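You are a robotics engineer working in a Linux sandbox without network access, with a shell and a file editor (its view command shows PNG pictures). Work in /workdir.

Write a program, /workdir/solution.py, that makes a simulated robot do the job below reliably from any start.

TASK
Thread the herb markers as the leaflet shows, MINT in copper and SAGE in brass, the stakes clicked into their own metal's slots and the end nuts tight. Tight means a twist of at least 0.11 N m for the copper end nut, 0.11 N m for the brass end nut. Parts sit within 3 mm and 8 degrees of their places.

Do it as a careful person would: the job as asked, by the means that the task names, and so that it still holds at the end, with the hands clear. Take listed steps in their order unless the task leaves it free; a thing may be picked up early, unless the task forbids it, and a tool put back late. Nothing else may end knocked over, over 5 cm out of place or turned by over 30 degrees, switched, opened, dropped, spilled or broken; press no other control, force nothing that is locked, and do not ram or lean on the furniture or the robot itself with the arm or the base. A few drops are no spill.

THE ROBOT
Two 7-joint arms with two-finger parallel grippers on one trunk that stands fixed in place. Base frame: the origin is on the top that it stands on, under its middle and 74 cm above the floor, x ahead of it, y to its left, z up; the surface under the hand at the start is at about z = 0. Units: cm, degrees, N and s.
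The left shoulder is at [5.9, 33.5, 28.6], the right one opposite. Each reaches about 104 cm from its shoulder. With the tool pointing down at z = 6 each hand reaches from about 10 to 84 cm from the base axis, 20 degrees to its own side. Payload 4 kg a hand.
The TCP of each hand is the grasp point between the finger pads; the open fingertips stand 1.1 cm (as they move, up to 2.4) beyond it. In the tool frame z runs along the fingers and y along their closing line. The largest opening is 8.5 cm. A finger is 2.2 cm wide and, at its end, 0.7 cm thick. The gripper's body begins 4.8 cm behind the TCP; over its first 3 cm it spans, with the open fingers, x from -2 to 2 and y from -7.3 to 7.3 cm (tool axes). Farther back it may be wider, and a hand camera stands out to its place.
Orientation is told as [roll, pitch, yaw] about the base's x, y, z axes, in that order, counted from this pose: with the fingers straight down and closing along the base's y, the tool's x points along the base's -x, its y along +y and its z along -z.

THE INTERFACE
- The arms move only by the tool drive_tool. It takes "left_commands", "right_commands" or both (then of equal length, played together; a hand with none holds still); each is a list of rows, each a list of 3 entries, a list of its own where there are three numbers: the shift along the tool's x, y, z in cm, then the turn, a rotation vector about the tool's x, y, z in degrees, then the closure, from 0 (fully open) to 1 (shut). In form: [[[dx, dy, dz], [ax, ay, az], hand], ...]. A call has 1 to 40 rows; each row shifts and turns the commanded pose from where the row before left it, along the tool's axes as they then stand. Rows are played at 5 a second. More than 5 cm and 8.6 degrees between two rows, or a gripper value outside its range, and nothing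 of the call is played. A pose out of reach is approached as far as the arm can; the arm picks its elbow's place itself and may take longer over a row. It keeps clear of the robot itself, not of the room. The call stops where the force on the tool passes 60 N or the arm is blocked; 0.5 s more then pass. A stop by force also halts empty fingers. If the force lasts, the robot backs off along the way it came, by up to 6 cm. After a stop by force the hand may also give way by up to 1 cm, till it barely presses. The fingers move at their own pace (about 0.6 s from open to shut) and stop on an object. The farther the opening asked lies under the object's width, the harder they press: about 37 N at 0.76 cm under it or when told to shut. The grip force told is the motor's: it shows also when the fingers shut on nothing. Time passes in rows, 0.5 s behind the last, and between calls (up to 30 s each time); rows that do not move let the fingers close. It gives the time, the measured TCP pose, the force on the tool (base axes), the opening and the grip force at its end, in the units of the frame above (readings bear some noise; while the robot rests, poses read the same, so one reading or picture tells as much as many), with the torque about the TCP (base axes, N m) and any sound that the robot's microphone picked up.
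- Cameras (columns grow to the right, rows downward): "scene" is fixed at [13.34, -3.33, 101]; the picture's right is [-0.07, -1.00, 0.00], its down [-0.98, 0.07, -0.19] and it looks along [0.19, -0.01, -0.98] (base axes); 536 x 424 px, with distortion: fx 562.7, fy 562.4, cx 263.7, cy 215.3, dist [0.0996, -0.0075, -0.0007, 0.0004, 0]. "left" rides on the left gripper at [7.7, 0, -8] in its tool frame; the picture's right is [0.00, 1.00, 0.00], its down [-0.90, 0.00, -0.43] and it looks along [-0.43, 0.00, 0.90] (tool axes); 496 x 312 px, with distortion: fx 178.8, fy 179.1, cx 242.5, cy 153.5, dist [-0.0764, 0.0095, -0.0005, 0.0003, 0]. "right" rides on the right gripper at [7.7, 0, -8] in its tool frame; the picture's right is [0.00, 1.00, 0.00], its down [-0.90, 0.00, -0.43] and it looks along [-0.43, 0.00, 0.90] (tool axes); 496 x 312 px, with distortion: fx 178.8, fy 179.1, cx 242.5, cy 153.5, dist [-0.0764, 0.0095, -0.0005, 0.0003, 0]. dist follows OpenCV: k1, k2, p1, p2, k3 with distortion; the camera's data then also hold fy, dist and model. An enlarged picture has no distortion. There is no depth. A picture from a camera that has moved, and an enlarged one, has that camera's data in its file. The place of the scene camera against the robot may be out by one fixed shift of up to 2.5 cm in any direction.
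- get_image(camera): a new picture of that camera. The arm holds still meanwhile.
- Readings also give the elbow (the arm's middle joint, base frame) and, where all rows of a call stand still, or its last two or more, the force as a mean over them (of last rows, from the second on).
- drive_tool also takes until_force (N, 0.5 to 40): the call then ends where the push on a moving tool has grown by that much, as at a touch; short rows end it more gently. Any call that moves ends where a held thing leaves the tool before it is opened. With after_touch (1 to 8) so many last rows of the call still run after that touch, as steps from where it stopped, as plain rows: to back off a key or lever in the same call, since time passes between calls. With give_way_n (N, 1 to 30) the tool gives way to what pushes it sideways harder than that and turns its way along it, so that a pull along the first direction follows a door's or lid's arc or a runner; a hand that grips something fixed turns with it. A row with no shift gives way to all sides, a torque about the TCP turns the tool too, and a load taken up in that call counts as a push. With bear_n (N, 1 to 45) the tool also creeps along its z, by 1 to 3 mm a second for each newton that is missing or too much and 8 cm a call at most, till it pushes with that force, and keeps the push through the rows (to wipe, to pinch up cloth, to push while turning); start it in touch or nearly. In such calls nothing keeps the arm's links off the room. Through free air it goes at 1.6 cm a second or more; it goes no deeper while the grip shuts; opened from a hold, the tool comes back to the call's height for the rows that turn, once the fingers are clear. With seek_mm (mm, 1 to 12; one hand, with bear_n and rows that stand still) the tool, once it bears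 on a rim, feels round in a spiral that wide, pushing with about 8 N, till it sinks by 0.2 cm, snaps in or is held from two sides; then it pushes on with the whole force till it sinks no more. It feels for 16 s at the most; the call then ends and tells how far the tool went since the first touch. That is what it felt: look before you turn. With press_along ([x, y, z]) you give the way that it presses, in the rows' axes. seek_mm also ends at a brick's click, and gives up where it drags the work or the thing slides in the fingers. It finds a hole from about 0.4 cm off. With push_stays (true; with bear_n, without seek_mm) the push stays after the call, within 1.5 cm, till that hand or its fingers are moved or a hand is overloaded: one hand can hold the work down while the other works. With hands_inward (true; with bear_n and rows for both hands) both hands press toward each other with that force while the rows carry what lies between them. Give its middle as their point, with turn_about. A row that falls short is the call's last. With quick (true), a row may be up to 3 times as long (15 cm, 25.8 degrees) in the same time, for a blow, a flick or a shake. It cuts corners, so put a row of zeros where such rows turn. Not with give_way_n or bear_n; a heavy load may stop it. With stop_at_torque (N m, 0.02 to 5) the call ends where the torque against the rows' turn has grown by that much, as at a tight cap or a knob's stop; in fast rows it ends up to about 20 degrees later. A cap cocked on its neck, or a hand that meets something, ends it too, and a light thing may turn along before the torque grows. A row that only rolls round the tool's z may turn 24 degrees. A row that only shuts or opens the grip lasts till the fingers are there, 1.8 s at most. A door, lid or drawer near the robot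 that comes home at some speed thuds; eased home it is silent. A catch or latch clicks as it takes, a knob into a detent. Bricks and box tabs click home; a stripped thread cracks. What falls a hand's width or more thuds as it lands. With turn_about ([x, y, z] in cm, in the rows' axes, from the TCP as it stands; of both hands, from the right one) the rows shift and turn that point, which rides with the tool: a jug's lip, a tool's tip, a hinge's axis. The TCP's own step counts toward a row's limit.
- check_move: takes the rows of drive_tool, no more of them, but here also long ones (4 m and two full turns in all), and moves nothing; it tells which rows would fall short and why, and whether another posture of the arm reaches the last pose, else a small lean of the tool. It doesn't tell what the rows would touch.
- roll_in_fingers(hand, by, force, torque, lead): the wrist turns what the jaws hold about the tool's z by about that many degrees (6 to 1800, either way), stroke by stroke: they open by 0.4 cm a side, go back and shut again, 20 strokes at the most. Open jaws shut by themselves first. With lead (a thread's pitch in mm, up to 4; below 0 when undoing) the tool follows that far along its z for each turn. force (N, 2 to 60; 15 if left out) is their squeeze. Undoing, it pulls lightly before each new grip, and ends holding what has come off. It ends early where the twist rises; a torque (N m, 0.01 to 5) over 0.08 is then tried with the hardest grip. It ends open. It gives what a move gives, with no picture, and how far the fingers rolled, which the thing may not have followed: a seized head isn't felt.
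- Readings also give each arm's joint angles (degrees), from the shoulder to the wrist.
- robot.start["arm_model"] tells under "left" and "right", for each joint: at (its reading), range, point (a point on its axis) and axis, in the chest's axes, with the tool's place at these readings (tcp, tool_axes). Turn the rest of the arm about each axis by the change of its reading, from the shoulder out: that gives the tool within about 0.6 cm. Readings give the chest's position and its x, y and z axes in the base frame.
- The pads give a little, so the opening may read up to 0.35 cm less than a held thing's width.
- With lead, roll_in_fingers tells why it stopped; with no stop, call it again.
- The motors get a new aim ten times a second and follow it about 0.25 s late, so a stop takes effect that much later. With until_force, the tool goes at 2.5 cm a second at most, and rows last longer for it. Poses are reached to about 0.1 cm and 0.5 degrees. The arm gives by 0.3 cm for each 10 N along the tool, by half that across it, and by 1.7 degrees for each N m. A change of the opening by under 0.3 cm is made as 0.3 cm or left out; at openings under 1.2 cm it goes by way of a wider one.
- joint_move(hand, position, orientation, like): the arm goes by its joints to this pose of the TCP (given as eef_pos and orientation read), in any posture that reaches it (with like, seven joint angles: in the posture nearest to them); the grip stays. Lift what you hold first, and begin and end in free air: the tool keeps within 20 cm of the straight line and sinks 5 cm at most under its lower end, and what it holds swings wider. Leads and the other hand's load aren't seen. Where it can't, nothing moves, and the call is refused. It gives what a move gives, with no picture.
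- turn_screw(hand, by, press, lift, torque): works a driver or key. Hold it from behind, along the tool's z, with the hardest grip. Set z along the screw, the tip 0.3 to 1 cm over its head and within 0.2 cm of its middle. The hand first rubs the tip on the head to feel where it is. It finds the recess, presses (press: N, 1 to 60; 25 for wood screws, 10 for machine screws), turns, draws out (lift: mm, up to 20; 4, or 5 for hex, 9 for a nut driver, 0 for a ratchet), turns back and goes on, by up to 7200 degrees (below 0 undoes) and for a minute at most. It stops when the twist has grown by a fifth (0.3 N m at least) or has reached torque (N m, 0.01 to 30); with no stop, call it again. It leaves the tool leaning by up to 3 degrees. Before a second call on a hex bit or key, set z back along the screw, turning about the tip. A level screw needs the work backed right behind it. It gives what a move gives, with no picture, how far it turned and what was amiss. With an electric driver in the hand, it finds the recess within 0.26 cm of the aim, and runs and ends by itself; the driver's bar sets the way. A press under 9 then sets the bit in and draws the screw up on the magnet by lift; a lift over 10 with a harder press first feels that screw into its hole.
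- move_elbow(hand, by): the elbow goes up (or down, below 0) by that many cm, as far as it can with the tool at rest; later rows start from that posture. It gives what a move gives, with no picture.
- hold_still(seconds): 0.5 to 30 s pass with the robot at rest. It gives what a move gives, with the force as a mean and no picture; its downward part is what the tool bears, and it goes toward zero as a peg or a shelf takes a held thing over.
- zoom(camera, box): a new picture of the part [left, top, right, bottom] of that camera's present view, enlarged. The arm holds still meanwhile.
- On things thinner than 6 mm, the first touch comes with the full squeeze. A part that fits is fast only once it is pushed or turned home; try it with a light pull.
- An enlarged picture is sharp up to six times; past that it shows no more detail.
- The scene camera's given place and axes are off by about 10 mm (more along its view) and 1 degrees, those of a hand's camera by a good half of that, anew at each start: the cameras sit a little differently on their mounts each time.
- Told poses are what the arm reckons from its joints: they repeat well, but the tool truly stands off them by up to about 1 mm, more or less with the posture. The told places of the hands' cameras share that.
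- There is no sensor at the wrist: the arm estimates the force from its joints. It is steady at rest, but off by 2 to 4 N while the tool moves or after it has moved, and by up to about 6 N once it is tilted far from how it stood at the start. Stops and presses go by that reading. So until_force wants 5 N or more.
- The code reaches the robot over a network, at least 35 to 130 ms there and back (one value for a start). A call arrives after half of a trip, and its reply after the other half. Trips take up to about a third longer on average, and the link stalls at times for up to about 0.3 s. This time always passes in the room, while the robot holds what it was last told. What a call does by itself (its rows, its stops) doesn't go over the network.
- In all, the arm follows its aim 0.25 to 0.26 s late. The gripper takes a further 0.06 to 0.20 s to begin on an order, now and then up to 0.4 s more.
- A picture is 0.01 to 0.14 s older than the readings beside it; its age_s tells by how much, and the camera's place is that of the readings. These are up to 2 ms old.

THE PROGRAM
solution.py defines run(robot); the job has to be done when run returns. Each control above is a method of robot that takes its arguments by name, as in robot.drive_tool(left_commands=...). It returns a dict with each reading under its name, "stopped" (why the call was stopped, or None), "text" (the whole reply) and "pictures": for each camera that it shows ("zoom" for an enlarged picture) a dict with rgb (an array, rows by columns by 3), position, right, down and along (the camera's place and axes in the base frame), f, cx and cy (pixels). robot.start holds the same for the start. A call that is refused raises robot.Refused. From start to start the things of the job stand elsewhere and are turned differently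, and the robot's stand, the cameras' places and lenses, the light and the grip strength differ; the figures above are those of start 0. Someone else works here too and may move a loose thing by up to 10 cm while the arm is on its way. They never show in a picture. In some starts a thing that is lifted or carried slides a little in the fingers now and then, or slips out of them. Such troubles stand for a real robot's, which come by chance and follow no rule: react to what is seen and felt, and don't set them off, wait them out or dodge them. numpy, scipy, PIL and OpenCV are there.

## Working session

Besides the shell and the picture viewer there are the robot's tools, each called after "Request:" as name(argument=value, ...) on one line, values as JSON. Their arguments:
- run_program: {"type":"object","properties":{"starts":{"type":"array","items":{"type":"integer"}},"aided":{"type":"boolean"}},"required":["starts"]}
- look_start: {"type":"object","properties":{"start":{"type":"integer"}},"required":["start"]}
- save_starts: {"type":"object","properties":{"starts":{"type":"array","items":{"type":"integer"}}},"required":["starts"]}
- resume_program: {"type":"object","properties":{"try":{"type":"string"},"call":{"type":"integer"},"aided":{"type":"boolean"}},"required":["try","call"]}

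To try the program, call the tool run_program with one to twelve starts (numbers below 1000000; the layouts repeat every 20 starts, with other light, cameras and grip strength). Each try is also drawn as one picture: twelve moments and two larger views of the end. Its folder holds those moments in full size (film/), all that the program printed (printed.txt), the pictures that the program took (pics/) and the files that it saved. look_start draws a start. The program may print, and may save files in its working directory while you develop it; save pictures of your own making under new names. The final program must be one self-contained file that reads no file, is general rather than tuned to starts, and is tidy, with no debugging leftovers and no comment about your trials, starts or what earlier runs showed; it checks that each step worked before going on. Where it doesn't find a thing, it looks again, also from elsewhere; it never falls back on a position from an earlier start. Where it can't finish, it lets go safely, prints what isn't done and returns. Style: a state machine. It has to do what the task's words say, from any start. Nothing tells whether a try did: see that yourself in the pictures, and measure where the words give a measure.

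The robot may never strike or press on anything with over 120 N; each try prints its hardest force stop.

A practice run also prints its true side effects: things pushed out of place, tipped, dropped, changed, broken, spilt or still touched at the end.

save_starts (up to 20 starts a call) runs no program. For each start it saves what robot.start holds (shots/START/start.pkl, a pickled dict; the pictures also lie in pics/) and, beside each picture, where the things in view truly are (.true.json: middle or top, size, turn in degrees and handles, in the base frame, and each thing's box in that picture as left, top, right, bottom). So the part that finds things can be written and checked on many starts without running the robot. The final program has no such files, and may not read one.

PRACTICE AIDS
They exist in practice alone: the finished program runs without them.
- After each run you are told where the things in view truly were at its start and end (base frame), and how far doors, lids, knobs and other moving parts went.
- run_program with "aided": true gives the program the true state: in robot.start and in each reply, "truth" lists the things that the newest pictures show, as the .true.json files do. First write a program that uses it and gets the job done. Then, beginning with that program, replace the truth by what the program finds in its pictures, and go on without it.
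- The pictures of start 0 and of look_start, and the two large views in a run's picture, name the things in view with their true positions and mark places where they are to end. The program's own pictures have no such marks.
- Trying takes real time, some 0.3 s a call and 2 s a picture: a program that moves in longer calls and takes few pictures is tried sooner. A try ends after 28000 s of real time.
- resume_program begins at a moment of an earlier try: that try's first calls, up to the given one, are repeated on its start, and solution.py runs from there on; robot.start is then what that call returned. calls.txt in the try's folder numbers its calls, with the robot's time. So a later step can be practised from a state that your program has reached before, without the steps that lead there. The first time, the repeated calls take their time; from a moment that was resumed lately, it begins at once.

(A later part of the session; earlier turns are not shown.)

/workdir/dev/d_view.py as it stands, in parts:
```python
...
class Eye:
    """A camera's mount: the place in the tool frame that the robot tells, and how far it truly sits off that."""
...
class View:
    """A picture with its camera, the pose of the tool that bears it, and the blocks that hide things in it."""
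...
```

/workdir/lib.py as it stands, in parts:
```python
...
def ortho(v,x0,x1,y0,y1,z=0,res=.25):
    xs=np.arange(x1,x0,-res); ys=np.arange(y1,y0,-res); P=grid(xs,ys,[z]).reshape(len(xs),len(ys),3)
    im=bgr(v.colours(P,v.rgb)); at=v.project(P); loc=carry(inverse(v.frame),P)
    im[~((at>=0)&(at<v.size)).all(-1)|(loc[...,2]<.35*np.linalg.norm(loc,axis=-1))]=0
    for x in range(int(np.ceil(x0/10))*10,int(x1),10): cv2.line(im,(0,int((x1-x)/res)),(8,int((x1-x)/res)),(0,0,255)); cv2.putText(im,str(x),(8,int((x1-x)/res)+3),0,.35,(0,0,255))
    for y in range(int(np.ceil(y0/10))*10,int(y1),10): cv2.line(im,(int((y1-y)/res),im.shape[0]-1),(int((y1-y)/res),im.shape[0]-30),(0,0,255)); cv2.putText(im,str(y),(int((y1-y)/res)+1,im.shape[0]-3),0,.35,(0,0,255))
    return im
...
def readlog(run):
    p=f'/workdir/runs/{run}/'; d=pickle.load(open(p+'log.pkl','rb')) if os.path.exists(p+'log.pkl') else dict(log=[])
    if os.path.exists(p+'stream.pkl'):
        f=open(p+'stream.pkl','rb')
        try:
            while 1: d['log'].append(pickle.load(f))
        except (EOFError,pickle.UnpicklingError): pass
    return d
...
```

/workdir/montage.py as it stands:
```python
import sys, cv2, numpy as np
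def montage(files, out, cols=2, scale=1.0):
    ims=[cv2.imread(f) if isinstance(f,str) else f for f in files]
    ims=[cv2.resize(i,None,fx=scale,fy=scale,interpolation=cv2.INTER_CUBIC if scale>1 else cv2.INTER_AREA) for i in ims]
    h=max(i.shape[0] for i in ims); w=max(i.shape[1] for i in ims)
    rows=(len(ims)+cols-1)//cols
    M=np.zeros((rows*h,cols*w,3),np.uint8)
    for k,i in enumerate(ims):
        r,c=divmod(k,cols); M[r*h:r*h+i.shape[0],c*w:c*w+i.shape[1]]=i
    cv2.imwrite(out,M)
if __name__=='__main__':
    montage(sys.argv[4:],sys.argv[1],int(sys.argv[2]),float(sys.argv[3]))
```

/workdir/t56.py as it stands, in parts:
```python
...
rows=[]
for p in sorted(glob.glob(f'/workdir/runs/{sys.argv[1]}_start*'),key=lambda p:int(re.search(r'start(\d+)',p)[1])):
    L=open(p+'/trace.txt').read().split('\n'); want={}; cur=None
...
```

Request:
run_program(starts=[60,61,62,63,64,65,66,67,68], aided=true)

```text
start 60: the program ran to its end; ended at 873 s after 276 calls; force stops 0; side effects: marker stake1 was dropped, not set down; marker stake2 was dropped, not set down; picture: runs/023_start60/film.png
truly, at the start (base frame, cm): threading jig middle [38.7, -6.2, 3.7], turned 1.0 degrees; round glass bead middle [48.5, -35.2, 1.4], turned 125.0 degrees; teal letter bead middle [38.1, 18.9, 1.7], turned 172.0 degrees; pink letter bead middle [31.5, 16.4, 1.7], turned 53.0 degrees; yellow letter bead middle [33.8, 6.4, 1.3], turned 43.0 degrees; red letter bead middle [28.1, 22.8, 1.7], turned 85.0 degrees; round glass bead middle [37.9, -18.7, 0.6], turned -98.0 degrees; blue letter bead middle [46.9, 6.8, 0.9], turned 118.0 degrees; green letter bead middle [32.1, 11.6, 1.7], turned -154.0 degrees; orange letter bead middle [36.8,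 15.0, 1.7], turned -122.0 degrees; purple letter bead middle [34.5, 27.4, 1.7], turned 97.0 degrees; copper marker stake middle [38.0, -23.5, 2.8], turned -90.0 degrees; copper end nut middle [43.4, -18.7, 0.9], turned -30.0 degrees; brass marker stake middle [38.0, -29.0, 2.8], turned -90.0 degrees; brass end nut middle [25.4, -29.9, 0.9], turned 119.0 degrees; white letter bead middle [42.4, 15.9, 1.7], turned -87.0 degrees
truly, at the end (base frame, cm): threading jig middle [38.7, -6.2, 3.7], turned 1.0 degrees; round glass bead middle [48.5, -35.2, 1.4], turned 125.0 degrees; teal letter bead middle [38.1, 18.9, 1.7], turned 172.0 degrees; pink letter bead middle [31.5, 16.4, 1.7], turned 53.0 degrees; yellow letter bead middle [33.9, 5.6, 0.9], turned 27.0 degrees; red letter bead middle [28.1, 22.8, 1.7], turned 85.0 degrees; round glass bead middle [37.9, -18.7, 0.6], turned -98.0 degrees; blue letter bead middle [46.9, 6.8, 0.9], turned 118.0 degrees; green letter bead middle [32.1, 11.6, 1.7], turned -154.0 degrees; orange letter bead middle [36.8, 15.0, 1.7], turned -122.0 degrees; purple letter bead middle [34.5, 27.4, 1.7], turned 97.0 degrees; copper marker stake middle [34.2, -6.2, 9.5], turned 1.0 degrees; copper end nut middle [43.4, -18.7, 0.9], turned -30.0 degrees; brass marker stake middle [31.9, -18.8, 1.6], turned -18.0 degrees; brass end nut middle [25.4, -29.9, 0.9], turned 119.0 degrees; teal t-shirt middle [43.0, -53.7, 3.2], its own corners (two of the hem, then the upper outer ends) [[43.4, -61.6, 0.1], [42.6, -54.4, 0.1], [52.8, -48.8, 0.1], [35.3, -59.2, 0.1]], the middle of its top edge [45.2, -45.3, 0.5], 20% lying open
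HAND_OVER: forced drop
INSERT: forced drop
HAND_OVER: forced drop
INSERT: forced drop
PICK_STAKE: the left arm finds no pose for its next move
PICK_STAKE: the left arm finds no pose for its next move
PICK_STAKE: the left arm finds no pose for its next move
PICK_STAKE: the left arm finds no pose for its next move
PICK_STAKE: the left arm finds no pose for its next move
PICK_STAKE: the right arm finds no pose for its next move
PICK_STAKE: the left arm finds no pose for its next move
PICK_STAKE: the left arm finds no pose for its next move
PICK_STAKE: the left arm finds no pose for its next move
Nothing is to be found for: brass stake in its slot
Not done: brass stake in its slot

start 61: the program ran to its end; ended at 402 s after 106 calls; force stops 0; side effects: none; picture: runs/023_start61/film.png
truly, at the start (base frame, cm): threading jig middle [27.6, -6.2, 3.7], turned 82.0 degrees; round glass bead middle [21.2, -33.1, 1.4], turned 96.0 degrees; teal letter bead middle [22.9, 29.2, 1.7], turned 6.0 degrees; pink letter bead middle [29.2, 10.3, 1.7], turned -99.0 degrees; yellow letter bead middle [20.7, 13.2, 1.7], turned -41.0 degrees; red letter bead middle [15.1, 29.5, 0.9], turned 77.0 degrees; round glass bead middle [21.1, -18.6, 0.6], turned 133.0 degrees; blue letter bead middle [32.3, 24.9, 1.7], turned 3.0 degrees; green letter bead middle [27.4, 19.3, 1.7], turned 120.0 degrees; orange letter bead middle [18.1, 21.5, 1.7], turned -6.0 degrees; purple letter bead middle [37.3, 23.1, 1.2], turned 24.0 degrees; copper marker stake middle [28.0, -23.5, 2.8], turned -90.0 degrees; copper end nut middle [35.5, -33.6, 1.7], turned -143.0 degrees; brass marker stake middle [28.0, -29.0, 2.8], turned -90.0 degrees; brass end nut middle [25.6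, -38.4, 1.7], turned -51.0 degrees; leaflet middle [52.4, 4.6, 13.3], turned -89.0 degrees
truly, at the end (base frame, cm): threading jig middle [27.6, -6.2, 3.7], turned 82.0 degrees; round glass bead middle [21.2, -33.1, 1.4], turned 96.0 degrees; teal letter bead middle [22.9, 29.2, 1.7], turned 6.0 degrees; pink letter bead middle [29.2, 10.3, 1.7], turned -99.0 degrees; yellow letter bead middle [20.7, 13.2, 1.7], turned -41.0 degrees; red letter bead middle [15.1, 29.5, 0.9], turned 77.0 degrees; round glass bead middle [20.8, -18.5, 0.6], turned 142.0 degrees; blue letter bead middle [32.3, 24.9, 1.7], turned 3.0 degrees; green letter bead middle [27.4, 19.3, 1.7], turned 120.0 degrees; orange letter bead middle [18.1, 21.5, 1.7], turned -6.0 degrees; purple letter bead middle [37.3, 23.1, 1.2], turned 24.0 degrees; copper marker stake middle [21.8, -22.0, 1.6], turned -22.0 degrees; copper end nut middle [35.5, -33.6, 1.7], turned -143.0 degrees; brass marker stake middle [28.0, -29.0, 2.8], turned -90.0 degrees; brass end nut middle [25.6, -38.4, 1.7], turned -51.0 degrees; purple cloth middle [41.7, 43.4, 1.6], its own corners [[38.3, 54.6, 0.1], [32.9, 41.1, 1.3], [39.1, 27.6, 2.2], [52.8, 45.7, 0.1]], 37% lying open
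HAND_OVER: forced drop
PICK_STAKE: the left arm finds no pose for its next move
PICK_STAKE: the left arm finds no pose for its next move
PICK_STAKE: the left arm finds no pose for its next move
PICK_STAKE: the left arm finds no pose for its next move
Nothing is to be found for: copper stake in its slot
Not done: copper stake in its slot
Not done: brass stake in its slot

start 62: the program ran to its end; ended at 527 s after 164 calls; force stops 0; side effects: none; picture: runs/023_start62/film.png
truly, at the start (base frame, cm): threading jig middle [23.5, -5.4, 3.7], turned -136.0 degrees; round glass bead middle [18.8, -33.2, 1.4], turned 25.0 degrees; teal letter bead middle [33.6, 20.0, 0.9], turned 70.0 degrees; pink letter bead middle [20.2, 19.5, 1.7], turned -95.0 degrees; yellow letter bead middle [28.5, 25.7, 1.7], turned -163.0 degrees; red letter bead middle [25.2, 21.1, 1.7], turned -96.0 degrees; blue letter bead middle [13.6, 10.0, 1.7], turned -137.0 degrees; green letter bead middle [24.1, 30.9, 1.2], turned -161.0 degrees; orange letter bead middle [22.0, 14.9, 1.7], turned -117.0 degrees; purple letter bead middle [11.7, 13.6, 0.9], turned -4.0 degrees; copper marker stake middle [23.0, -23.5, 2.8], turned -90.0 degrees; copper end nut middle [20.8, -38.3, 1.7], turned 6.0 degrees; brass marker stake middle [23.0, -29.0, 2.8], turned -90.0 degrees; brass end nut middle [21.1, -17.9, 0.8], turned -11.0 degrees; leaflet middle [46.8, -0.1, 13.3], turned -90.0 degrees; teal t-shirt middle [28.0, -53.7, 3.2], its own corners (two of the hem, then the upper outer ends) [[28.5, -61.6, 0.1], [27.6, -54.4, 0.1], [37.8, -48.7, 0.1], [20.3, -59.2, 0.1]], the middle of its top edge [30.2, -45.3, 0.5], 20% lying open
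truly, at the end (base frame, cm): threading jig middle [23.5, -5.4, 3.7], turned -136.0 degrees; round glass bead middle [18.8, -33.2, 1.4], turned 25.0 degrees; teal letter bead middle [33.6, 20.0, 0.9], turned 70.0 degrees; pink letter bead middle [20.2, 19.5, 1.7], turned -95.0 degrees; yellow letter bead middle [28.5, 25.7, 1.7], turned -163.0 degrees; red letter bead middle [25.2, 21.1, 1.7], turned -96.0 degrees; round glass bead middle [16.7, -39.8, 1.4], turned -180.0 degrees; blue letter bead middle [13.6, 10.0, 1.7], turned -137.0 degrees; green letter bead middle [24.1, 30.9, 1.2], turned -161.0 degrees; orange letter bead middle [22.0, 14.9, 1.7], turned -117.0 degrees; purple letter bead middle [11.7, 13.6, 0.9], turned -4.0 degrees; copper marker stake middle [26.8, -2.3, 9.5], turned 45.0 degrees; copper end nut middle [20.8, -38.3, 1.7], turned 6.0 degrees; brass marker stake middle [26.2, -21.9, 2.7], turned -119.0 degrees; brass end nut middle [22.0, -16.3, 0.8], turned 120.0 degrees; purple cloth middle [36.7, 43.4, 1.6], its own corners [[33.3, 54.6, 0.1], [27.9, 41.1, 1.3], [34.1, 27.6, 2.2], [47.8, 45.7, 0.1]], 37% lying open
HAND_OVER: forced drop
HAND_OVER: forced drop
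PICK_STAKE: the right arm finds no pose for its next move
PICK_STAKE: the right arm finds no pose for its next move
PICK_STAKE: the right arm finds no pose for its next move
PICK_STAKE: the right arm finds no pose for its next move
Nothing is to be found for: brass stake in its slot
Not done: brass stake in its slot

start 63: the program ran to its end; ended at 465 s after 137 calls; force stops 0; side effects: none; picture: runs/023_start63/film.png
truly, at the start (base frame, cm): threading jig middle [30.3, 0.3, 3.7], turned 54.0 degrees; round glass bead middle [42.3, -36.3, 0.6], turned 81.0 degrees; teal letter bead middle [39.4, 25.6, 1.7], turned -124.0 degrees; pink letter bead middle [20.9, 28.4, 0.9], turned -100.0 degrees; yellow letter bead middle [33.9, 30.0, 1.7], turned -174.0 degrees; red letter bead middle [25.4, 19.5, 1.7], turned -17.0 degrees; round glass bead middle [26.0, -36.4, 0.6], turned -95.0 degrees; blue letter bead middle [26.5, 15.2, 1.7], turned 167.0 degrees; green letter bead middle [35.1, 36.7, 0.9], turned 177.0 degrees; orange letter bead middle [25.3, 36.1, 0.9], turned 155.0 degrees; purple letter bead middle [32.5, 21.2, 1.7], turned -51.0 degrees; copper marker stake middle [33.0, -18.5, 2.8], turned -90.0 degrees; copper end nut middle [24.0, -29.9, 1.7], turned -153.0 degrees; brass marker stake middle [33.0, -24.0, 2.8], turned -90.0 degrees; brass end nut middle [24.3, -13.6, 0.9], turned -146.0 degrees; green bead board middle [32.9, -25.0, 1.3], turned -90.0 degrees
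truly, at the end (base frame, cm): threading jig middle [30.3, 0.3, 3.7], turned 54.0 degrees; round glass bead middle [42.3, -36.3, 0.6], turned 81.0 degrees; teal letter bead middle [39.4, 25.6, 1.7], turned -124.0 degrees; pink letter bead middle [20.9, 28.4, 0.9], turned -100.0 degrees; yellow letter bead middle [33.9, 30.0, 1.7], turned -174.0 degrees; red letter bead middle [25.4, 19.5, 1.7], turned -17.0 degrees; round glass bead middle [26.0, -36.4, 0.6], turned -95.0 degrees; blue letter bead middle [26.5, 15.2, 1.7], turned 167.0 degrees; green letter bead middle [35.1, 36.7, 0.9], turned 177.0 degrees; orange letter bead middle [25.3, 36.1, 0.9], turned 155.0 degrees; purple letter bead middle [32.5, 21.2, 1.7], turned -51.0 degrees; copper marker stake middle [19.4, -18.8, 0.8], turned -61.0 degrees; copper end nut middle [24.0, -29.9, 1.7], turned -153.0 degrees; brass marker stake middle [33.0, -24.0, 2.8], turned -90.0 degrees; brass end nut middle [24.3, -13.6, 0.9], turned -146.0 degrees; teal t-shirt middle [38.0, -48.7, 3.2], its own corners (two of the hem, then the upper outer ends) [[38.4, -56.6, 0.1], [37.6, -49.4, 0.1], [47.8, -43.8, 0.1], [30.3, -54.2, 0.1]], the middle of its top edge [40.2, -40.3, 0.5], 20% lying open
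HAND_OVER: forced drop
PICK_STAKE: the left arm finds no pose for its next move
PICK_STAKE: the left arm finds no pose for its next move
PICK_STAKE: the left arm finds no pose for its next move
PICK_STAKE: the left arm finds no pose for its next move
PICK_STAKE: the left arm finds no pose for its next move
PICK_STAKE: the left arm finds no pose for its next move
PICK_STAKE: the left arm finds no pose for its next move
PICK_STAKE: the left arm finds no pose for its next move
PICK_STAKE: the left arm finds no pose for its next move
PICK_STAKE: the left arm finds no pose for its next move
PICK_STAKE: the left arm finds no pose for its next move
Nothing is to be found for: copper stake in its slot
Not done: copper stake in its slot
Not done: brass stake in its slot

start 64: the program ran to its end; ended at 454 s after 130 calls; force stops 0; side effects: none; picture: runs/023_start64/film.png
truly, at the start (base frame, cm): threading jig middle [29.8, -10.8, 3.7], turned 164.0 degrees; round glass bead middle [16.1, -23.7, 0.6], turned 12.0 degrees; teal letter bead middle [37.1, 6.6, 0.9], turned -100.0 degrees; pink letter bead middle [26.9, 10.7, 1.7], turned -98.0 degrees; yellow letter bead middle [37.4, 17.9, 0.9], turned 31.0 degrees; red letter bead middle [26.9, 16.4, 1.7], turned -109.0 degrees; round glass bead middle [23.8, -34.5, 1.4], turned -112.0 degrees; blue letter bead middle [21.2, 10.5, 1.7], turned -6.0 degrees; green letter bead middle [20.1, 27.3, 1.7], turned -26.0 degrees; orange letter bead middle [16.9, 11.1, 1.3], turned 49.0 degrees; purple letter bead middle [17.2, 19.2, 1.4], turned -139.0 degrees; copper marker stake middle [28.3, -25.2, 2.8], turned -90.0 degrees; copper end nut middle [34.3, -41.2, 1.7], turned -32.0 degrees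; brass marker stake middle [28.3, -30.7, 2.8], turned -90.0 degrees; brass end nut middle [43.0, -34.7, 0.8], turned -145.0 degrees; leaflet middle [52.0, -6.1, 13.3], turned -91.0 degrees
truly, at the end (base frame, cm): threading jig middle [29.8, -10.8, 3.7], turned 164.0 degrees; round glass bead middle [16.1, -23.7, 0.6], turned 12.0 degrees; teal letter bead middle [37.1, 6.6, 0.9], turned -100.0 degrees; pink letter bead middle [26.9, 10.7, 1.7], turned -98.0 degrees; yellow letter bead middle [37.4, 17.9, 0.9], turned 31.0 degrees; red letter bead middle [26.9, 16.4, 1.7], turned -109.0 degrees; round glass bead middle [23.8, -34.5, 1.4], turned -112.0 degrees; blue letter bead middle [21.2, 10.5, 1.7], turned -6.0 degrees; green letter bead middle [20.1, 27.3, 1.7], turned -26.0 degrees; orange letter bead middle [16.9, 11.1, 1.3], turned 49.0 degrees; purple letter bead middle [17.2, 19.2, 1.4], turned -139.0 degrees; copper marker stake middle [29.7, -26.0, 2.1], turned -159.0 degrees; copper end nut middle [34.3, -41.2, 1.7], turned -32.0 degrees; brass marker stake middle [28.3, -30.7, 2.8], turned -90.0 degrees; brass end nut middle [43.0, -34.7, 0.8], turned -145.0 degrees; purple cloth middle [41.8, 43.3, 1.6], its own corners [[38.3, 54.5, 0.1], [32.9, 41.1, 1.3], [39.1, 27.6, 2.2], [52.8, 45.7, 0.1]], 37% lying open
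INSERT: forced drop
PICK_STAKE: the left arm finds no pose for its next move
PICK_STAKE: the left arm finds no pose for its next move
PICK_STAKE: the left arm finds no pose for its next move
PICK_STAKE: the left arm finds no pose for its next move
PICK_STAKE: the left arm finds no pose for its next move
Nothing is to be found for: copper stake in its slot
Not done: copper stake in its slot
Not done: brass stake in its slot

start 65: the program ran to its end; ended at 405 s after 106 calls; force stops 0; side effects: none; picture: runs/023_start65/film.png
truly, at the start (base frame, cm): threading jig middle [25.1, -1.9, 3.7], turned -52.0 degrees; teal letter bead middle [28.6, 32.6, 1.7], turned 36.0 degrees; pink letter bead middle [23.7, 34.0, 1.7], turned 62.0 degrees; yellow letter bead middle [24.4, 14.7, 1.7], turned -157.0 degrees; red letter bead middle [38.1, 16.5, 0.9], turned -71.0 degrees; round glass bead middle [15.6, -15.9, 0.9], turned 90.0 degrees; blue letter bead middle [17.5, 11.2, 0.9], turned -144.0 degrees; green letter bead middle [16.4, 19.5, 0.9], turned -62.0 degrees; orange letter bead middle [20.9, 23.7, 1.7], turned 125.0 degrees; purple letter bead middle [19.4, 14.9, 1.7], turned -108.0 degrees; copper marker stake middle [28.0, -18.5, 2.8], turned -90.0 degrees; copper end nut middle [29.2, -36.6, 0.8], turned -177.0 degrees; brass marker stake middle [28.0, -24.0, 2.8], turned -90.0 degrees; brass end nut middle [22.0, -33.4, 1.7], turned 75.0 degrees; leaflet middle [51.9, 1.6, 13.3], turned -91.0 degrees; grey letter bead middle [32.4, 15.7, 1.7], turned -80.0 degrees
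truly, at the end (base frame, cm): threading jig middle [25.1, -1.9, 3.7], turned -52.0 degrees; round glass bead middle [18.4, -27.7, 1.4], turned -69.0 degrees; teal letter bead middle [28.6, 32.6, 1.7], turned 36.0 degrees; pink letter bead middle [23.7, 34.0, 1.7], turned 62.0 degrees; yellow letter bead middle [24.4, 14.7, 1.7], turned -157.0 degrees; red letter bead middle [38.1, 16.5, 0.9], turned -71.0 degrees; round glass bead middle [15.6, -15.9, 0.9], turned 90.0 degrees; blue letter bead middle [17.5, 11.2, 0.9], turned -144.0 degrees; green letter bead middle [16.4, 19.5, 0.9], turned -62.0 degrees; orange letter bead middle [20.9, 23.7, 1.7], turned 125.0 degrees; purple letter bead middle [19.4, 14.9, 1.7], turned -108.0 degrees; copper marker stake middle [22.1, -11.8, 0.8], turned 54.0 degrees; copper end nut middle [29.2, -36.6, 0.8], turned -177.0 degrees; brass marker stake middle [28.0, -24.0, 2.8], turned -90.0 degrees; brass end nut middle [22.0, -33.4, 1.7], turned 75.0 degrees; teal t-shirt middle [33.0, -48.7, 3.2], its own corners (two of the hem, then the upper outer ends) [[33.5, -56.6, 0.1], [32.6, -49.4, 0.1], [42.8, -43.7, 0.1], [25.3, -54.2, 0.1]], the middle of its top edge [35.2, -40.3, 0.5], 20% lying open
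HAND_OVER: forced drop
PICK_STAKE: the left arm finds no pose for its next move
PICK_STAKE: the left arm finds no pose for its next move
PICK_STAKE: the left arm finds no pose for its next move
PICK_STAKE: the left arm finds no pose for its next move
PICK_STAKE: the left arm finds no pose for its next move
Nothing is to be found for: copper stake in its slot
Not done: copper stake in its slot
Not done: brass stake in its slot

start 66: the program ran to its end; ended at 517 s after 139 calls; force stops 0; side effects: none; picture: runs/023_start66/film.png
truly, at the start (base frame, cm): threading jig middle [35.1, -7.4, 3.7], turned -97.0 degrees; round glass bead middle [34.7, -39.4, 1.4], turned -30.0 degrees; teal letter bead middle [31.4, 26.1, 1.7], turned -123.0 degrees; pink letter bead middle [21.7, 14.7, 0.9], turned 72.0 degrees; yellow letter bead middle [42.9, 10.8, 0.9], turned -80.0 degrees; red letter bead middle [31.4, 5.5, 0.9], turned -33.0 degrees; round glass bead middle [20.1, -25.3, 0.9], turned 77.0 degrees; blue letter bead middle [25.3, 6.3, 0.9], turned -170.0 degrees; green letter bead middle [34.6, 31.0, 0.9], turned -56.0 degrees; orange letter bead middle [24.2, 28.6, 1.7], turned 155.0 degrees; purple letter bead middle [25.7, 13.9, 1.7], turned 1.0 degrees; copper marker stake middle [33.0, -23.5, 2.8], turned -90.0 degrees; copper end nut middle [30.0, -32.4, 1.7], turned -75.0 degrees; brass marker stake middle [33.0, -29.0, 2.8], turned -90.0 degrees; brass end nut middle [42.1, -39.9, 1.7], turned -104.0 degrees; grey letter bead middle [37.4, 10.7, 1.7], turned -80.0 degrees
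truly, at the end (base frame, cm): threading jig middle [35.1, -7.4, 3.7], turned -97.0 degrees; round glass bead middle [34.7, -39.4, 1.4], turned -30.0 degrees; teal letter bead middle [31.4, 26.1, 1.7], turned -123.0 degrees; pink letter bead middle [21.7, 14.7, 0.9], turned 72.0 degrees; yellow letter bead middle [42.9, 10.8, 0.9], turned -80.0 degrees; red letter bead middle [31.4, 5.5, 0.9], turned -33.0 degrees; round glass bead middle [20.1, -25.3, 0.9], turned 77.0 degrees; blue letter bead middle [25.3, 6.3, 0.9], turned -170.0 degrees; green letter bead middle [34.6, 31.0, 0.9], turned -56.0 degrees; orange letter bead middle [24.2, 28.6, 1.7], turned 155.0 degrees; purple letter bead middle [25.7, 13.9, 1.7], turned 1.0 degrees; copper marker stake middle [45.5, -6.2, 0.8], turned 174.0 degrees; copper end nut middle [30.0, -32.4, 1.7], turned -75.0 degrees; brass marker stake middle [33.0, -29.0, 2.8], turned -90.0 degrees; brass end nut middle [42.1, -39.9, 1.7], turned -104.0 degrees; purple cloth middle [46.7, 43.4, 1.6], its own corners [[43.3, 54.6, 0.1], [37.9, 41.1, 1.3], [44.1, 27.6, 2.2], [57.8, 45.7, 0.1]], 37% lying open
INSERT: forced drop
PICK_STAKE: the left arm finds no pose for its next move
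PICK_STAKE: the left arm finds no pose for its next move
PICK_STAKE: the left arm finds no pose for its next move
PICK_STAKE: the left arm finds no pose for its next move
PICK_STAKE: the left arm finds no pose for its next move
PICK_STAKE: the left arm finds no pose for its next move
PICK_STAKE: the left arm finds no pose for its next move
PICK_STAKE: the left arm finds no pose for its next move
Nothing is to be found for: copper stake in its slot
Not done: copper stake in its slot
Not done: brass stake in its slot

start 67: the program ran to its end; ended at 536 s after 167 calls; force stops 0; side effects: none; picture: runs/023_start67/film.png
truly, at the start (base frame, cm): threading jig middle [39.2, 0.6, 3.7], turned -156.0 degrees; round glass bead middle [43.8, -13.9, 0.6], turned 57.0 degrees; teal letter bead middle [45.7, 24.3, 1.7], turned -138.0 degrees; pink letter bead middle [26.6, 21.3, 0.9], turned 84.0 degrees; yellow letter bead middle [31.7, 15.8, 1.7], turned -78.0 degrees; red letter bead middle [27.6, 13.3, 1.4], turned -122.0 degrees; round glass bead middle [35.4, -15.0, 0.9], turned 177.0 degrees; blue letter bead middle [39.3, 9.8, 0.9], turned 13.0 degrees; green letter bead middle [38.7, 29.6, 1.7], turned -166.0 degrees; orange letter bead middle [34.5, 22.6, 1.7], turned 17.0 degrees; purple letter bead middle [34.6, 32.9, 1.7], turned 88.0 degrees; copper marker stake middle [38.6, -19.4, 2.8], turned -90.0 degrees; copper end nut middle [26.1, -18.4, 0.9], turned -3.0 degrees; brass marker stake middle [38.6, -24.9, 2.8], turned -90.0 degrees; brass end nut middle [42.5, -28.9, 1.7], turned 168.0 degrees; white letter bead middle [43.1, 20.2, 1.7], turned -88.0 degrees
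truly, at the end (base frame, cm): threading jig middle [39.2, 0.6, 3.7], turned -156.0 degrees; round glass bead middle [43.8, -13.9, 0.6], turned 57.0 degrees; teal letter bead middle [45.7, 24.3, 1.7], turned -138.0 degrees; pink letter bead middle [26.6, 21.3, 0.9], turned 84.0 degrees; yellow letter bead middle [31.7, 15.8, 1.7], turned -78.0 degrees; red letter bead middle [27.6, 13.3, 1.4], turned -122.0 degrees; round glass bead middle [33.7, -15.3, 0.9], turned 0.0 degrees; blue letter bead middle [39.3, 9.8, 0.9], turned 13.0 degrees; green letter bead middle [38.7, 29.6, 1.7], turned -166.0 degrees; orange letter bead middle [34.5, 22.6, 1.7], turned 17.0 degrees; purple letter bead middle [34.6, 32.9, 1.7], turned 88.0 degrees; copper marker stake middle [43.4, 2.4, 9.5], turned 24.0 degrees; copper end nut middle [26.1, -18.4, 0.9], turned -3.0 degrees; brass marker stake middle [30.9, -29.1, 1.6], turned -101.0 degrees; brass end nut middle [42.5, -28.9, 1.7], turned 168.0 degrees; teal t-shirt middle [43.0, -48.7, 3.2], its own corners (two of the hem, then the upper outer ends) [[43.4, -56.6, 0.1], [42.6, -49.4, 0.1], [52.8, -43.8, 0.1], [35.3, -54.2, 0.1]], the middle of its top edge [45.2, -40.3, 0.5], 20% lying open
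INSERT: forced drop
HAND_OVER: forced drop
PICK_STAKE: the stake is not where it was
Nothing is to be found for: brass stake in its slot
Not done: brass stake in its slot

start 68: the program ran to its end; ended at 502 s after 156 calls; force stops 0; side effects: none; picture: runs/023_start68/film.png
truly, at the start (base frame, cm): threading jig middle [29.5, 7.5, 3.7], turned -14.0 degrees; round glass bead middle [17.1, -22.2, 1.4], turned 39.0 degrees; teal letter bead middle [16.4, 40.2, 0.9], turned -98.0 degrees; pink letter bead middle [19.6, 19.0, 1.7], turned -9.0 degrees; yellow letter bead middle [24.2, 24.8, 1.7], turned -53.0 degrees; red letter bead middle [28.1, 20.3, 1.7], turned -84.0 degrees; round glass bead middle [37.2, -9.3, 0.9], turned -177.0 degrees; blue letter bead middle [15.3, 26.5, 0.9], turned -113.0 degrees; green letter bead middle [26.5, 36.1, 1.7], turned 69.0 degrees; orange letter bead middle [36.5, 16.5, 0.9], turned -164.0 degrees; purple letter bead middle [23.0, 37.3, 1.7], turned -162.0 degrees; copper marker stake middle [28.0, -13.5, 2.8], turned -90.0 degrees; copper end nut middle [26.6, -31.1, 0.9], turned -137.0 degrees; brass marker stake middle [28.0, -19.0, 2.8], turned -90.0 degrees; brass end nut middle [39.8, -15.3, 0.9], turned -104.0 degrees; leaflet middle [52.7, 11.4, 13.3], turned -89.0 degrees
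truly, at the end (base frame, cm): threading jig middle [29.5, 7.5, 3.7], turned -14.0 degrees; round glass bead middle [17.1, -22.9, 1.4], turned 39.0 degrees; teal letter bead middle [16.4, 40.2, 0.9], turned -98.0 degrees; pink letter bead middle [19.6, 19.0, 1.7], turned -9.0 degrees; yellow letter bead middle [24.2, 24.8, 1.7], turned -53.0 degrees; red letter bead middle [28.1, 20.3, 1.7], turned -84.0 degrees; round glass bead middle [37.2, -9.3, 0.9], turned -177.0 degrees; blue letter bead middle [15.3, 26.5, 0.9], turned -113.0 degrees; green letter bead middle [26.5, 36.1, 1.7], turned 69.0 degrees; orange letter bead middle [36.5, 16.5, 0.9], turned -164.0 degrees; purple letter bead middle [23.0, 37.3, 1.7], turned -162.0 degrees; copper marker stake middle [26.8, -9.7, 0.8], turned 92.0 degrees; copper end nut middle [26.6, -31.7, 0.9], turned -138.0 degrees; brass marker stake middle [28.2, -19.4, 2.8], turned -83.0 degrees; brass end nut middle [39.8, -15.3, 0.9], turned -104.0 degrees; teal t-shirt middle [33.0, -43.7, 3.2], its own corners (two of the hem, then the upper outer ends) [[33.5, -51.6, 0.1], [32.6, -44.4, 0.1], [42.8, -38.7, 0.1], [25.3, -49.2, 0.1]], the middle of its top edge [35.2, -35.3, 0.5], 20% lying open
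HAND_OVER: forced drop
INSERT: forced drop
PICK_STAKE: the fingers did not close on the collar
PICK_STAKE: the left arm finds no pose for its next move
PICK_STAKE: the left arm finds no pose for its next move
PICK_STAKE: the left arm finds no pose for its next move
PICK_STAKE: the left arm finds no pose for its next move
PICK_STAKE: the left arm finds no pose for its next move
Nothing is to be found for: copper stake in its slot
Not done: copper stake in its slot
Not done: brass stake in its slot
```

```bash
cd /workdir && cat dev/e_fit.py && grep -h "FORCED" runs/023_start*/trace.txt | cut -c1-120
```

```text
# ---------------------------------------------------------------- fitting outlines to pictures

def crease(a, b, face, other=None, step=0.2):
    """Rows of point, direction and the two faces' normals along a straight edge."""
    a, b = np.array(a, float), np.array(b, float)
    count = max(int(np.linalg.norm(b - a) / step), 1)
    points = a + np.outer((np.arange(count) + 0.7) / (count + 0.4), b - a)
    return np.hstack([points, np.tile([*unit(b - a), *face, *(face if other is None else other)], (count, 1))])


def rectangle(half_x, half_y, z=0.0, middle=(0, 0), step=0.2):
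    corners = np.array([(1, 1, 0), (-1, 1, 0), (-1, -1, 0), (1, -1, 0)]) * (half_x, half_y, 0) + (*middle, z)
    return np.vstack([crease(corners[i - 1], corners[i], Z, step=step) for i in range(4)])


def ring(radius, z, face, other=None, count=20):
    """A round edge about the z axis; the faces' normals are given as outward and upward parts."""
    out = turn(Z, (np.arange(count) + 0.5) * 360 / count) @ X
    normals = [out * n[0] + Z * n[1] for n in (face, face if other is None else other)]
    return np.hstack([out * radius + Z * z, np.cross(Z, out), *normals])


def lathe(profile, count=28):
    """Points and normals of the smooth skin that a profile of radius and height sweeps about z, foot first."""
    profile = np.array(profile, float)
    slope = unit(np.gradient(profile, axis=0))
    out = (turn(Z, np.linspace(0, 360, count + 1)) @ X)[None]
    points = out * profile[:, None, :1] + Z * profile[:, None, 1:]
    return np.concatenate([points, out * slope[:, None, 1:] - Z * slope[:, None, :1]], axis=-1)


class Shape:
    """The edges and smooth skins of a thing, and the blocks of it that may hide them."""

    def __init__(self, edges, skins=(), screens=()):
        self.edges, self.skins, self.screens = np.vstack(edges), skins, screens

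    def outline(self, eye):
        """The points and directions of the lines that show from a place in the thing's own axes."""
        e = self.edges
        rays = unit(eye - e[:, :3])
        rows = [e[np.maximum((rays * e[:, 6:9]).sum(axis=1), (rays * e[:, 9:]).sum(axis=1)) > 0.12, :6]]
        for skin in self.skins:
            facing = ((eye - skin[..., :3]) * skin[..., 3:]).sum(axis=-1)
            for a, b in ((np.s_[:-1], np.s_[1:]), (np.s_[:, :-1], np.s_[:, 1:])):
                cross = facing[a] * facing[b] < 0
                share = (facing[a][cross] / (facing[a][cross] - facing[b][cross]))[:, None]
                limb = skin[a][cross] * (1 - share) + skin[b][cross] * share
                rows.append(np.hstack([limb[:, :3], unit(np.cross(limb[:, 3:], eye - limb[:, :3]))]))
        rows = np.vstack(rows)
        for screen in self.screens:
            rows = rows[~screen.hides(eye, rows[:, :3])]
        return rows[:, :3], rows[:, 3:]

    def drawn(self, frame, view):
        """The outline's points that the view shows, with their pixels and their normals in the picture."""
        points, along = self.outline(carry(inverse(frame), view.place))
        shown = view.shows(carry(frame, points))
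        points, along = points[shown], along[shown]
        at = view.project(carry(frame, points))
        tangents = unit(view.project(carry(frame, points + 0.01 * along)) - at)
        return points, at, tangents[:, ::-1] * (1, -1)


BINS = 12


def edge_maps(view):
    """For each direction, how clearly an edge crosses it at each pixel, from 0 to 1."""
    image = cv2.GaussianBlur(view.rgb, (0, 0), 0.7)
    dx, dy = (cv2.Sobel(image, cv2.CV_32F, *order) / 8 for order in ((1, 0), (0, 1)))
    xx, yy, xy = (dx * dx).sum(axis=2), (dy * dy).sum(axis=2), (dx * dy).sum(axis=2)
    total = xx + yy + 1e-6
    faint = 2.5 * np.sqrt(np.median(total)) + 0.04 * cv2.GaussianBlur(image.max(axis=2), (0, 0), 3) + 0.5
    seen = ndimage.binary_erosion(view.seen, iterations=2)
    clear = total / (total + faint ** 2) * seen
    angles = np.arange(BINS) * np.pi / BINS
    return np.stack([clear * (((c * c * xx + 2 * c * s * xy + s * s * yy) / total) ** 3 - 0.25)
                     for c, s in zip(np.cos(angles), np.sin(angles))]).astype(np.float32) / 0.75


def bins_of(normals):
    return np.round(np.arctan2(normals[:, 1], normals[:, 0]) * BINS / np.pi).astype(int) % BINS


def search_plane(shape, views, low, high, height, rotations, cm_per_pixel, most=1, apart=3.0):
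    """The likeliest poses of a thing whose origin lies in a patch of a level plane, best first."""
    scores = 0
    for view in views:
        above = from_above(view, low, high, height, cm_per_pixel)
        (columns, rows), (u0, v0) = above.size, above.size // 2
        maps = np.pad(edge_maps(above), ((0, 0), (v0, v0), (u0, u0)))
        layers = np.zeros((len(rotations), rows, columns), np.float32)
        for rotation, layer in zip(rotations, layers):
            _, at, normals = shape.drawn(pose(rotation, above.plane[v0, u0]), above)
            for (u, v), k in zip(np.round(at).astype(int), bins_of(normals)):
                layer += maps[k, v:v + rows, u:u + columns] / len(at)
        scores = scores + layers
    found = []
    for _ in range(most):
        k, v, u = np.unravel_index(scores.argmax(), scores.shape)
        found.append(pose(rotations[k], above.plane[v, u]))
        near = np.linalg.norm(above.plane - above.plane[v, u], axis=-1) < apart
        for rotation, layer in zip(rotations, scores):
            if np.trace(rotation.T @ rotations[k]) > 2.96:
                layer[near] = -1
    return found


def search_steps(shape, frames, view, steps, pivot, size=2.4, cm_per_pixel=0.04):
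    """The best pose that one of the steps along a pivot's axes (a shift, then a turn) makes of one of the frames."""
    turns = pivot[:3, :3] @ Rotation.from_rotvec(steps[:, 3:], degrees=True).as_matrix()
    places, shown = carry(pivot, steps[:, :3]), shape.drawn(frames[0], view)[0]
    small = shrunk(view, carry(frames[0], shown.mean(axis=0) if len(shown) else np.zeros(3)), size, cm_per_pixel)
    maps = edge_maps(small)
    scores = np.tile(-0.02 * (steps ** 2 / np.maximum(steps ** 2, 1e-9).max(axis=0)).sum(axis=1), (len(frames), 1))
    for frame, row in zip(frames, scores):
        points, _, normals = shape.drawn(frame, small)
        for point, k in zip(carry(inverse(pivot) @ frame, points), bins_of(normals)):
            u, v = np.clip(np.round(small.project(places + turns @ point)), 0, small.size - 1).astype(int).T
            row += maps[k, v, u] / len(points)
    k, best = np.unravel_index(scores.argmax(), scores.shape)
    return pose(turns[best], places[best]) @ inverse(pivot) @ frames[k]


def edges_near(shape, frame, view, reach):
    """For each outline point, the edge in the picture within so many pixels across it."""
    points, at, normals = shape.drawn(frame, view)
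    if not len(points):
        return points, normals, np.zeros(0), np.zeros(0), np.zeros(0)
    steps = np.arange(-np.ceil(reach) - 2, np.ceil(reach) + 2.1, 0.5)
    lines = at[:, None] + steps[:, None] * normals[:, None]
    beside = (normals[:, ::-1] * (1, -1))[:, None] * np.clip(0.035 * view.scale(frame[:3, 3]), 1, 3)
    profile = sum(sample(view.smooth, lines + k * beside) for k in (-1, -0.5, 0, 0.5, 1)) / 5
    slope, steps = np.linalg.norm(profile[:, 4:] - profile[:, :-4], axis=-1) / 2, steps[2:-2]
    peaks = (slope[:, 1:-1] >= slope[:, :-2]) & (slope[:, 1:-1] > slope[:, 2:])
    faint = 1.5 + 0.02 * profile.max(axis=-1).mean(axis=1)
    merit = peaks * np.sqrt(slope[:, 1:-1]) * np.exp(-(steps[1:-1] / reach) ** 2)
    rows, k = np.arange(len(points)), merit.argmax(axis=1) + 1
    before, top, after = slope[rows, k - 1], slope[rows, k], slope[rows, k + 1]
    offsets = steps[k] + 0.25 * (before - after) / np.minimum(before - 2 * top + after, -1e-6)
    clear = top ** 2 / (top ** 2 + faint ** 2) * peaks.any(axis=1)
    return points, normals, (at * normals).sum(axis=1) + offsets, clear, offsets


def fit(shape, frame, views, freedom, reaches=(0.15, 0.1, 0.06, 0.04), axes=None, about=None, eye=None):
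    """Moves a pose till the outline lies on the edges in all views, looking ever less far (in cm) for them.

    Freedom is how far it may be off along the axes and about a point (its own, if none are given).
    With an eye, that camera's error is found as well. Gives the pose and the share of the outline that fits.
    """
    pivot = pose(frame[:3, :3] if axes is None else axes, frame[:3, 3] if about is None else about)
    own, first_error = inverse(pivot) @ frame, np.eye(4) if eye is None else eye.error
    spread = np.concatenate([freedom, [0.8, 0.8, 0.8, 1, 1, 1] if eye else []])
    spread = spread * np.resize([1, 1, 1] + [np.pi / 180] * 3, len(spread))
    state = np.zeros(len(spread))

    def placed(values):
        if eye:
            eye.error = first_error @ nudge(values[6:])
        return pivot @ nudge(values[:6]) @ own

    for reach in reaches:
        pixels = [max(reach * view.scale(frame[:3, 3]), 2.0) for view in views]
        found = [edges_near(shape, placed(state), view, px) for view, px in zip(views, pixels)]
        trust = np.concatenate([f[3] * min(1.0, 40 / max(len(f[3]), 1)) for f in found])
        widths = np.concatenate([np.full(len(f[3]), px / 3) for f, px in zip(found, pixels)])

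        def misses(values):
            at = placed(values)
            return np.concatenate([(v.project(carry(at, f[0])) * f[1]).sum(axis=1) - f[2] for v, f in zip(views, found)])

        slopes = np.column_stack([(misses(state + 1e-4 * e) - misses(state)) / 1e-4 for e in np.eye(len(state))])
        for _ in range(4):
            miss = misses(state)
            weighted = slopes.T * trust / (1 + (miss / widths) ** 2) ** 2 / widths ** 2
            state = state - np.linalg.solve(weighted @ slopes + np.diag(spread ** -2.0),
                                            weighted @ miss + state / spread ** 2)
    frame = placed(state)
    return frame, float(np.mean([agreement(shape, frame, view) for view in views]))


def best_fit(shape, seeds, *arguments, **options):
    return max((fit(shape, seed, *arguments, **options) for seed in seeds), key=lambda pair: pair[1])


def agreement(shape, frame, view, within=0.025):
    """The share of the outline that has an edge on it."""
    pixels = max(within * view.scale(frame[:3, 3]), 1.0)
    clear, offsets = edges_near(shape, frame, view, 2.5 * pixels)[3:]
    return float((clear * np.exp(-(offsets / pixels) ** 2 / 2)).sum() / max(len(clear), 8))
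  FORCED DROP copper stake in its slot at [ 25.84 -15.19  21.05] z[-0.52  0.41  0.75] head -138.7
  FORCED DROP copper stake in its slot at [22.07 -8.49 21.46] z[0.36 0.48 0.8 ] head -162.6
  FORCED DROP brass stake in its slot at [ 25.01 -17.7   18.61] z[-0.8   0.13  0.58] head -116.9
  FORCED DROP brass stake in its slot at [ 30.94 -10.64  25.67] z[0.09 0.81 0.57] head -71.1
  FORCED DROP copper stake in its slot at [ 21.92 -20.28  14.56] z[-0.24 -0.97 -0.04] head -13.1
  FORCED DROP copper stake in its slot at [ 20.66 -21.31  12.36] z[ 0.66 -0.75 -0.01] head 41.6
  FORCED DROP brass stake in its slot at [ 25.01 -23.78  11.91] z[0.93 0.31 0.18] head 109.3
  FORCED DROP copper stake in its slot at [ 22.52 -19.14  15.04] z[-0.83 -0.49  0.28] head -69.7
  FORCED DROP copper stake in its slot at [ 29.71 -14.17  21.03] z[0.02 0.44 0.9 ] head 178.0
  FORCED DROP copper stake in its slot at [ 23.86 -15.12  20.12] z[-0.78  0.25  0.58] head -127.4
  FORCED DROP copper stake in its slot at [35.4  -7.43 18.79] z[-0.19  0.21  0.96] head -119.0
  FORCED DROP copper stake in its slot at [42.62 -0.5  17.85] z[-0.09  0.07  0.99] head -154.4
  FORCED DROP brass stake in its slot at [ 32.58 -25.55  10.23] z[ 0.8  -0.59 -0.14] head 54.1
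  FORCED DROP copper stake in its slot at [ 21.01 -17.92  14.9 ] z[-0.8  -0.52  0.31] head -67.7
  FORCED DROP copper stake in its slot at [27.03  6.13 22.92] z[ 0.   -0.57  0.83] head 24.4
```

```bash
cd /workdir && cat > t58.py <<'EOF'
from lib import *
import sys,re
ims=[]
for p in sorted(glob.glob(f'/workdir/runs/{sys.argv[1]}_start*')):
    L=open(p+'/trace.txt').read().split('\n'); drops=[]; n=0
    for l in L:
        m=re.match(r'  #(\d+) ',l)
        if m: n=int(m[1])
        if 'FORCED' in l: drops.append((n,l.split()[2]))
    d=readlog(p.split('/')[-1])
    for n,metal in drops:
        l=next(l for l in d['log'] if l['n']>n); t=next((t for t in l['truth'] if t['name'].startswith(metal+' marker')),None)
        if t is None: print(p,n,'not in view'); continue
        v=View(l['pic'],Eye(l['mount']),l['tool']); v.eye.error=l['eye']; c=np.array(t['centre'])
        im=cv2.resize(ortho(v,c[0]-12,c[0]+12,c[1]-12,c[1]+12,c[2],.1),(240,240)); cv2.putText(im,f"{p[-2:]}@{n} {metal[:2]} z{c[2]:.1f}",(2,12),0,.45,(255,255,255),1); ims.append(im)
print(t)
while len(ims)%5: ims.append(ims[0]*0)
cv2.imwrite('v/m.png',np.vstack([np.hstack(ims[i:i+5]) for i in range(0,len(ims),5)]))
EOF
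python3 t58.py 023
```

```text
{'name': 'copper marker stake', 'centre': [26.8, -9.3, 0.8], 'size': [1.8, 1.8, 16.6], 'yaw': 92.0, 'tilt': 94, 'foot_top_z': [-1.0, 2.7]}
```

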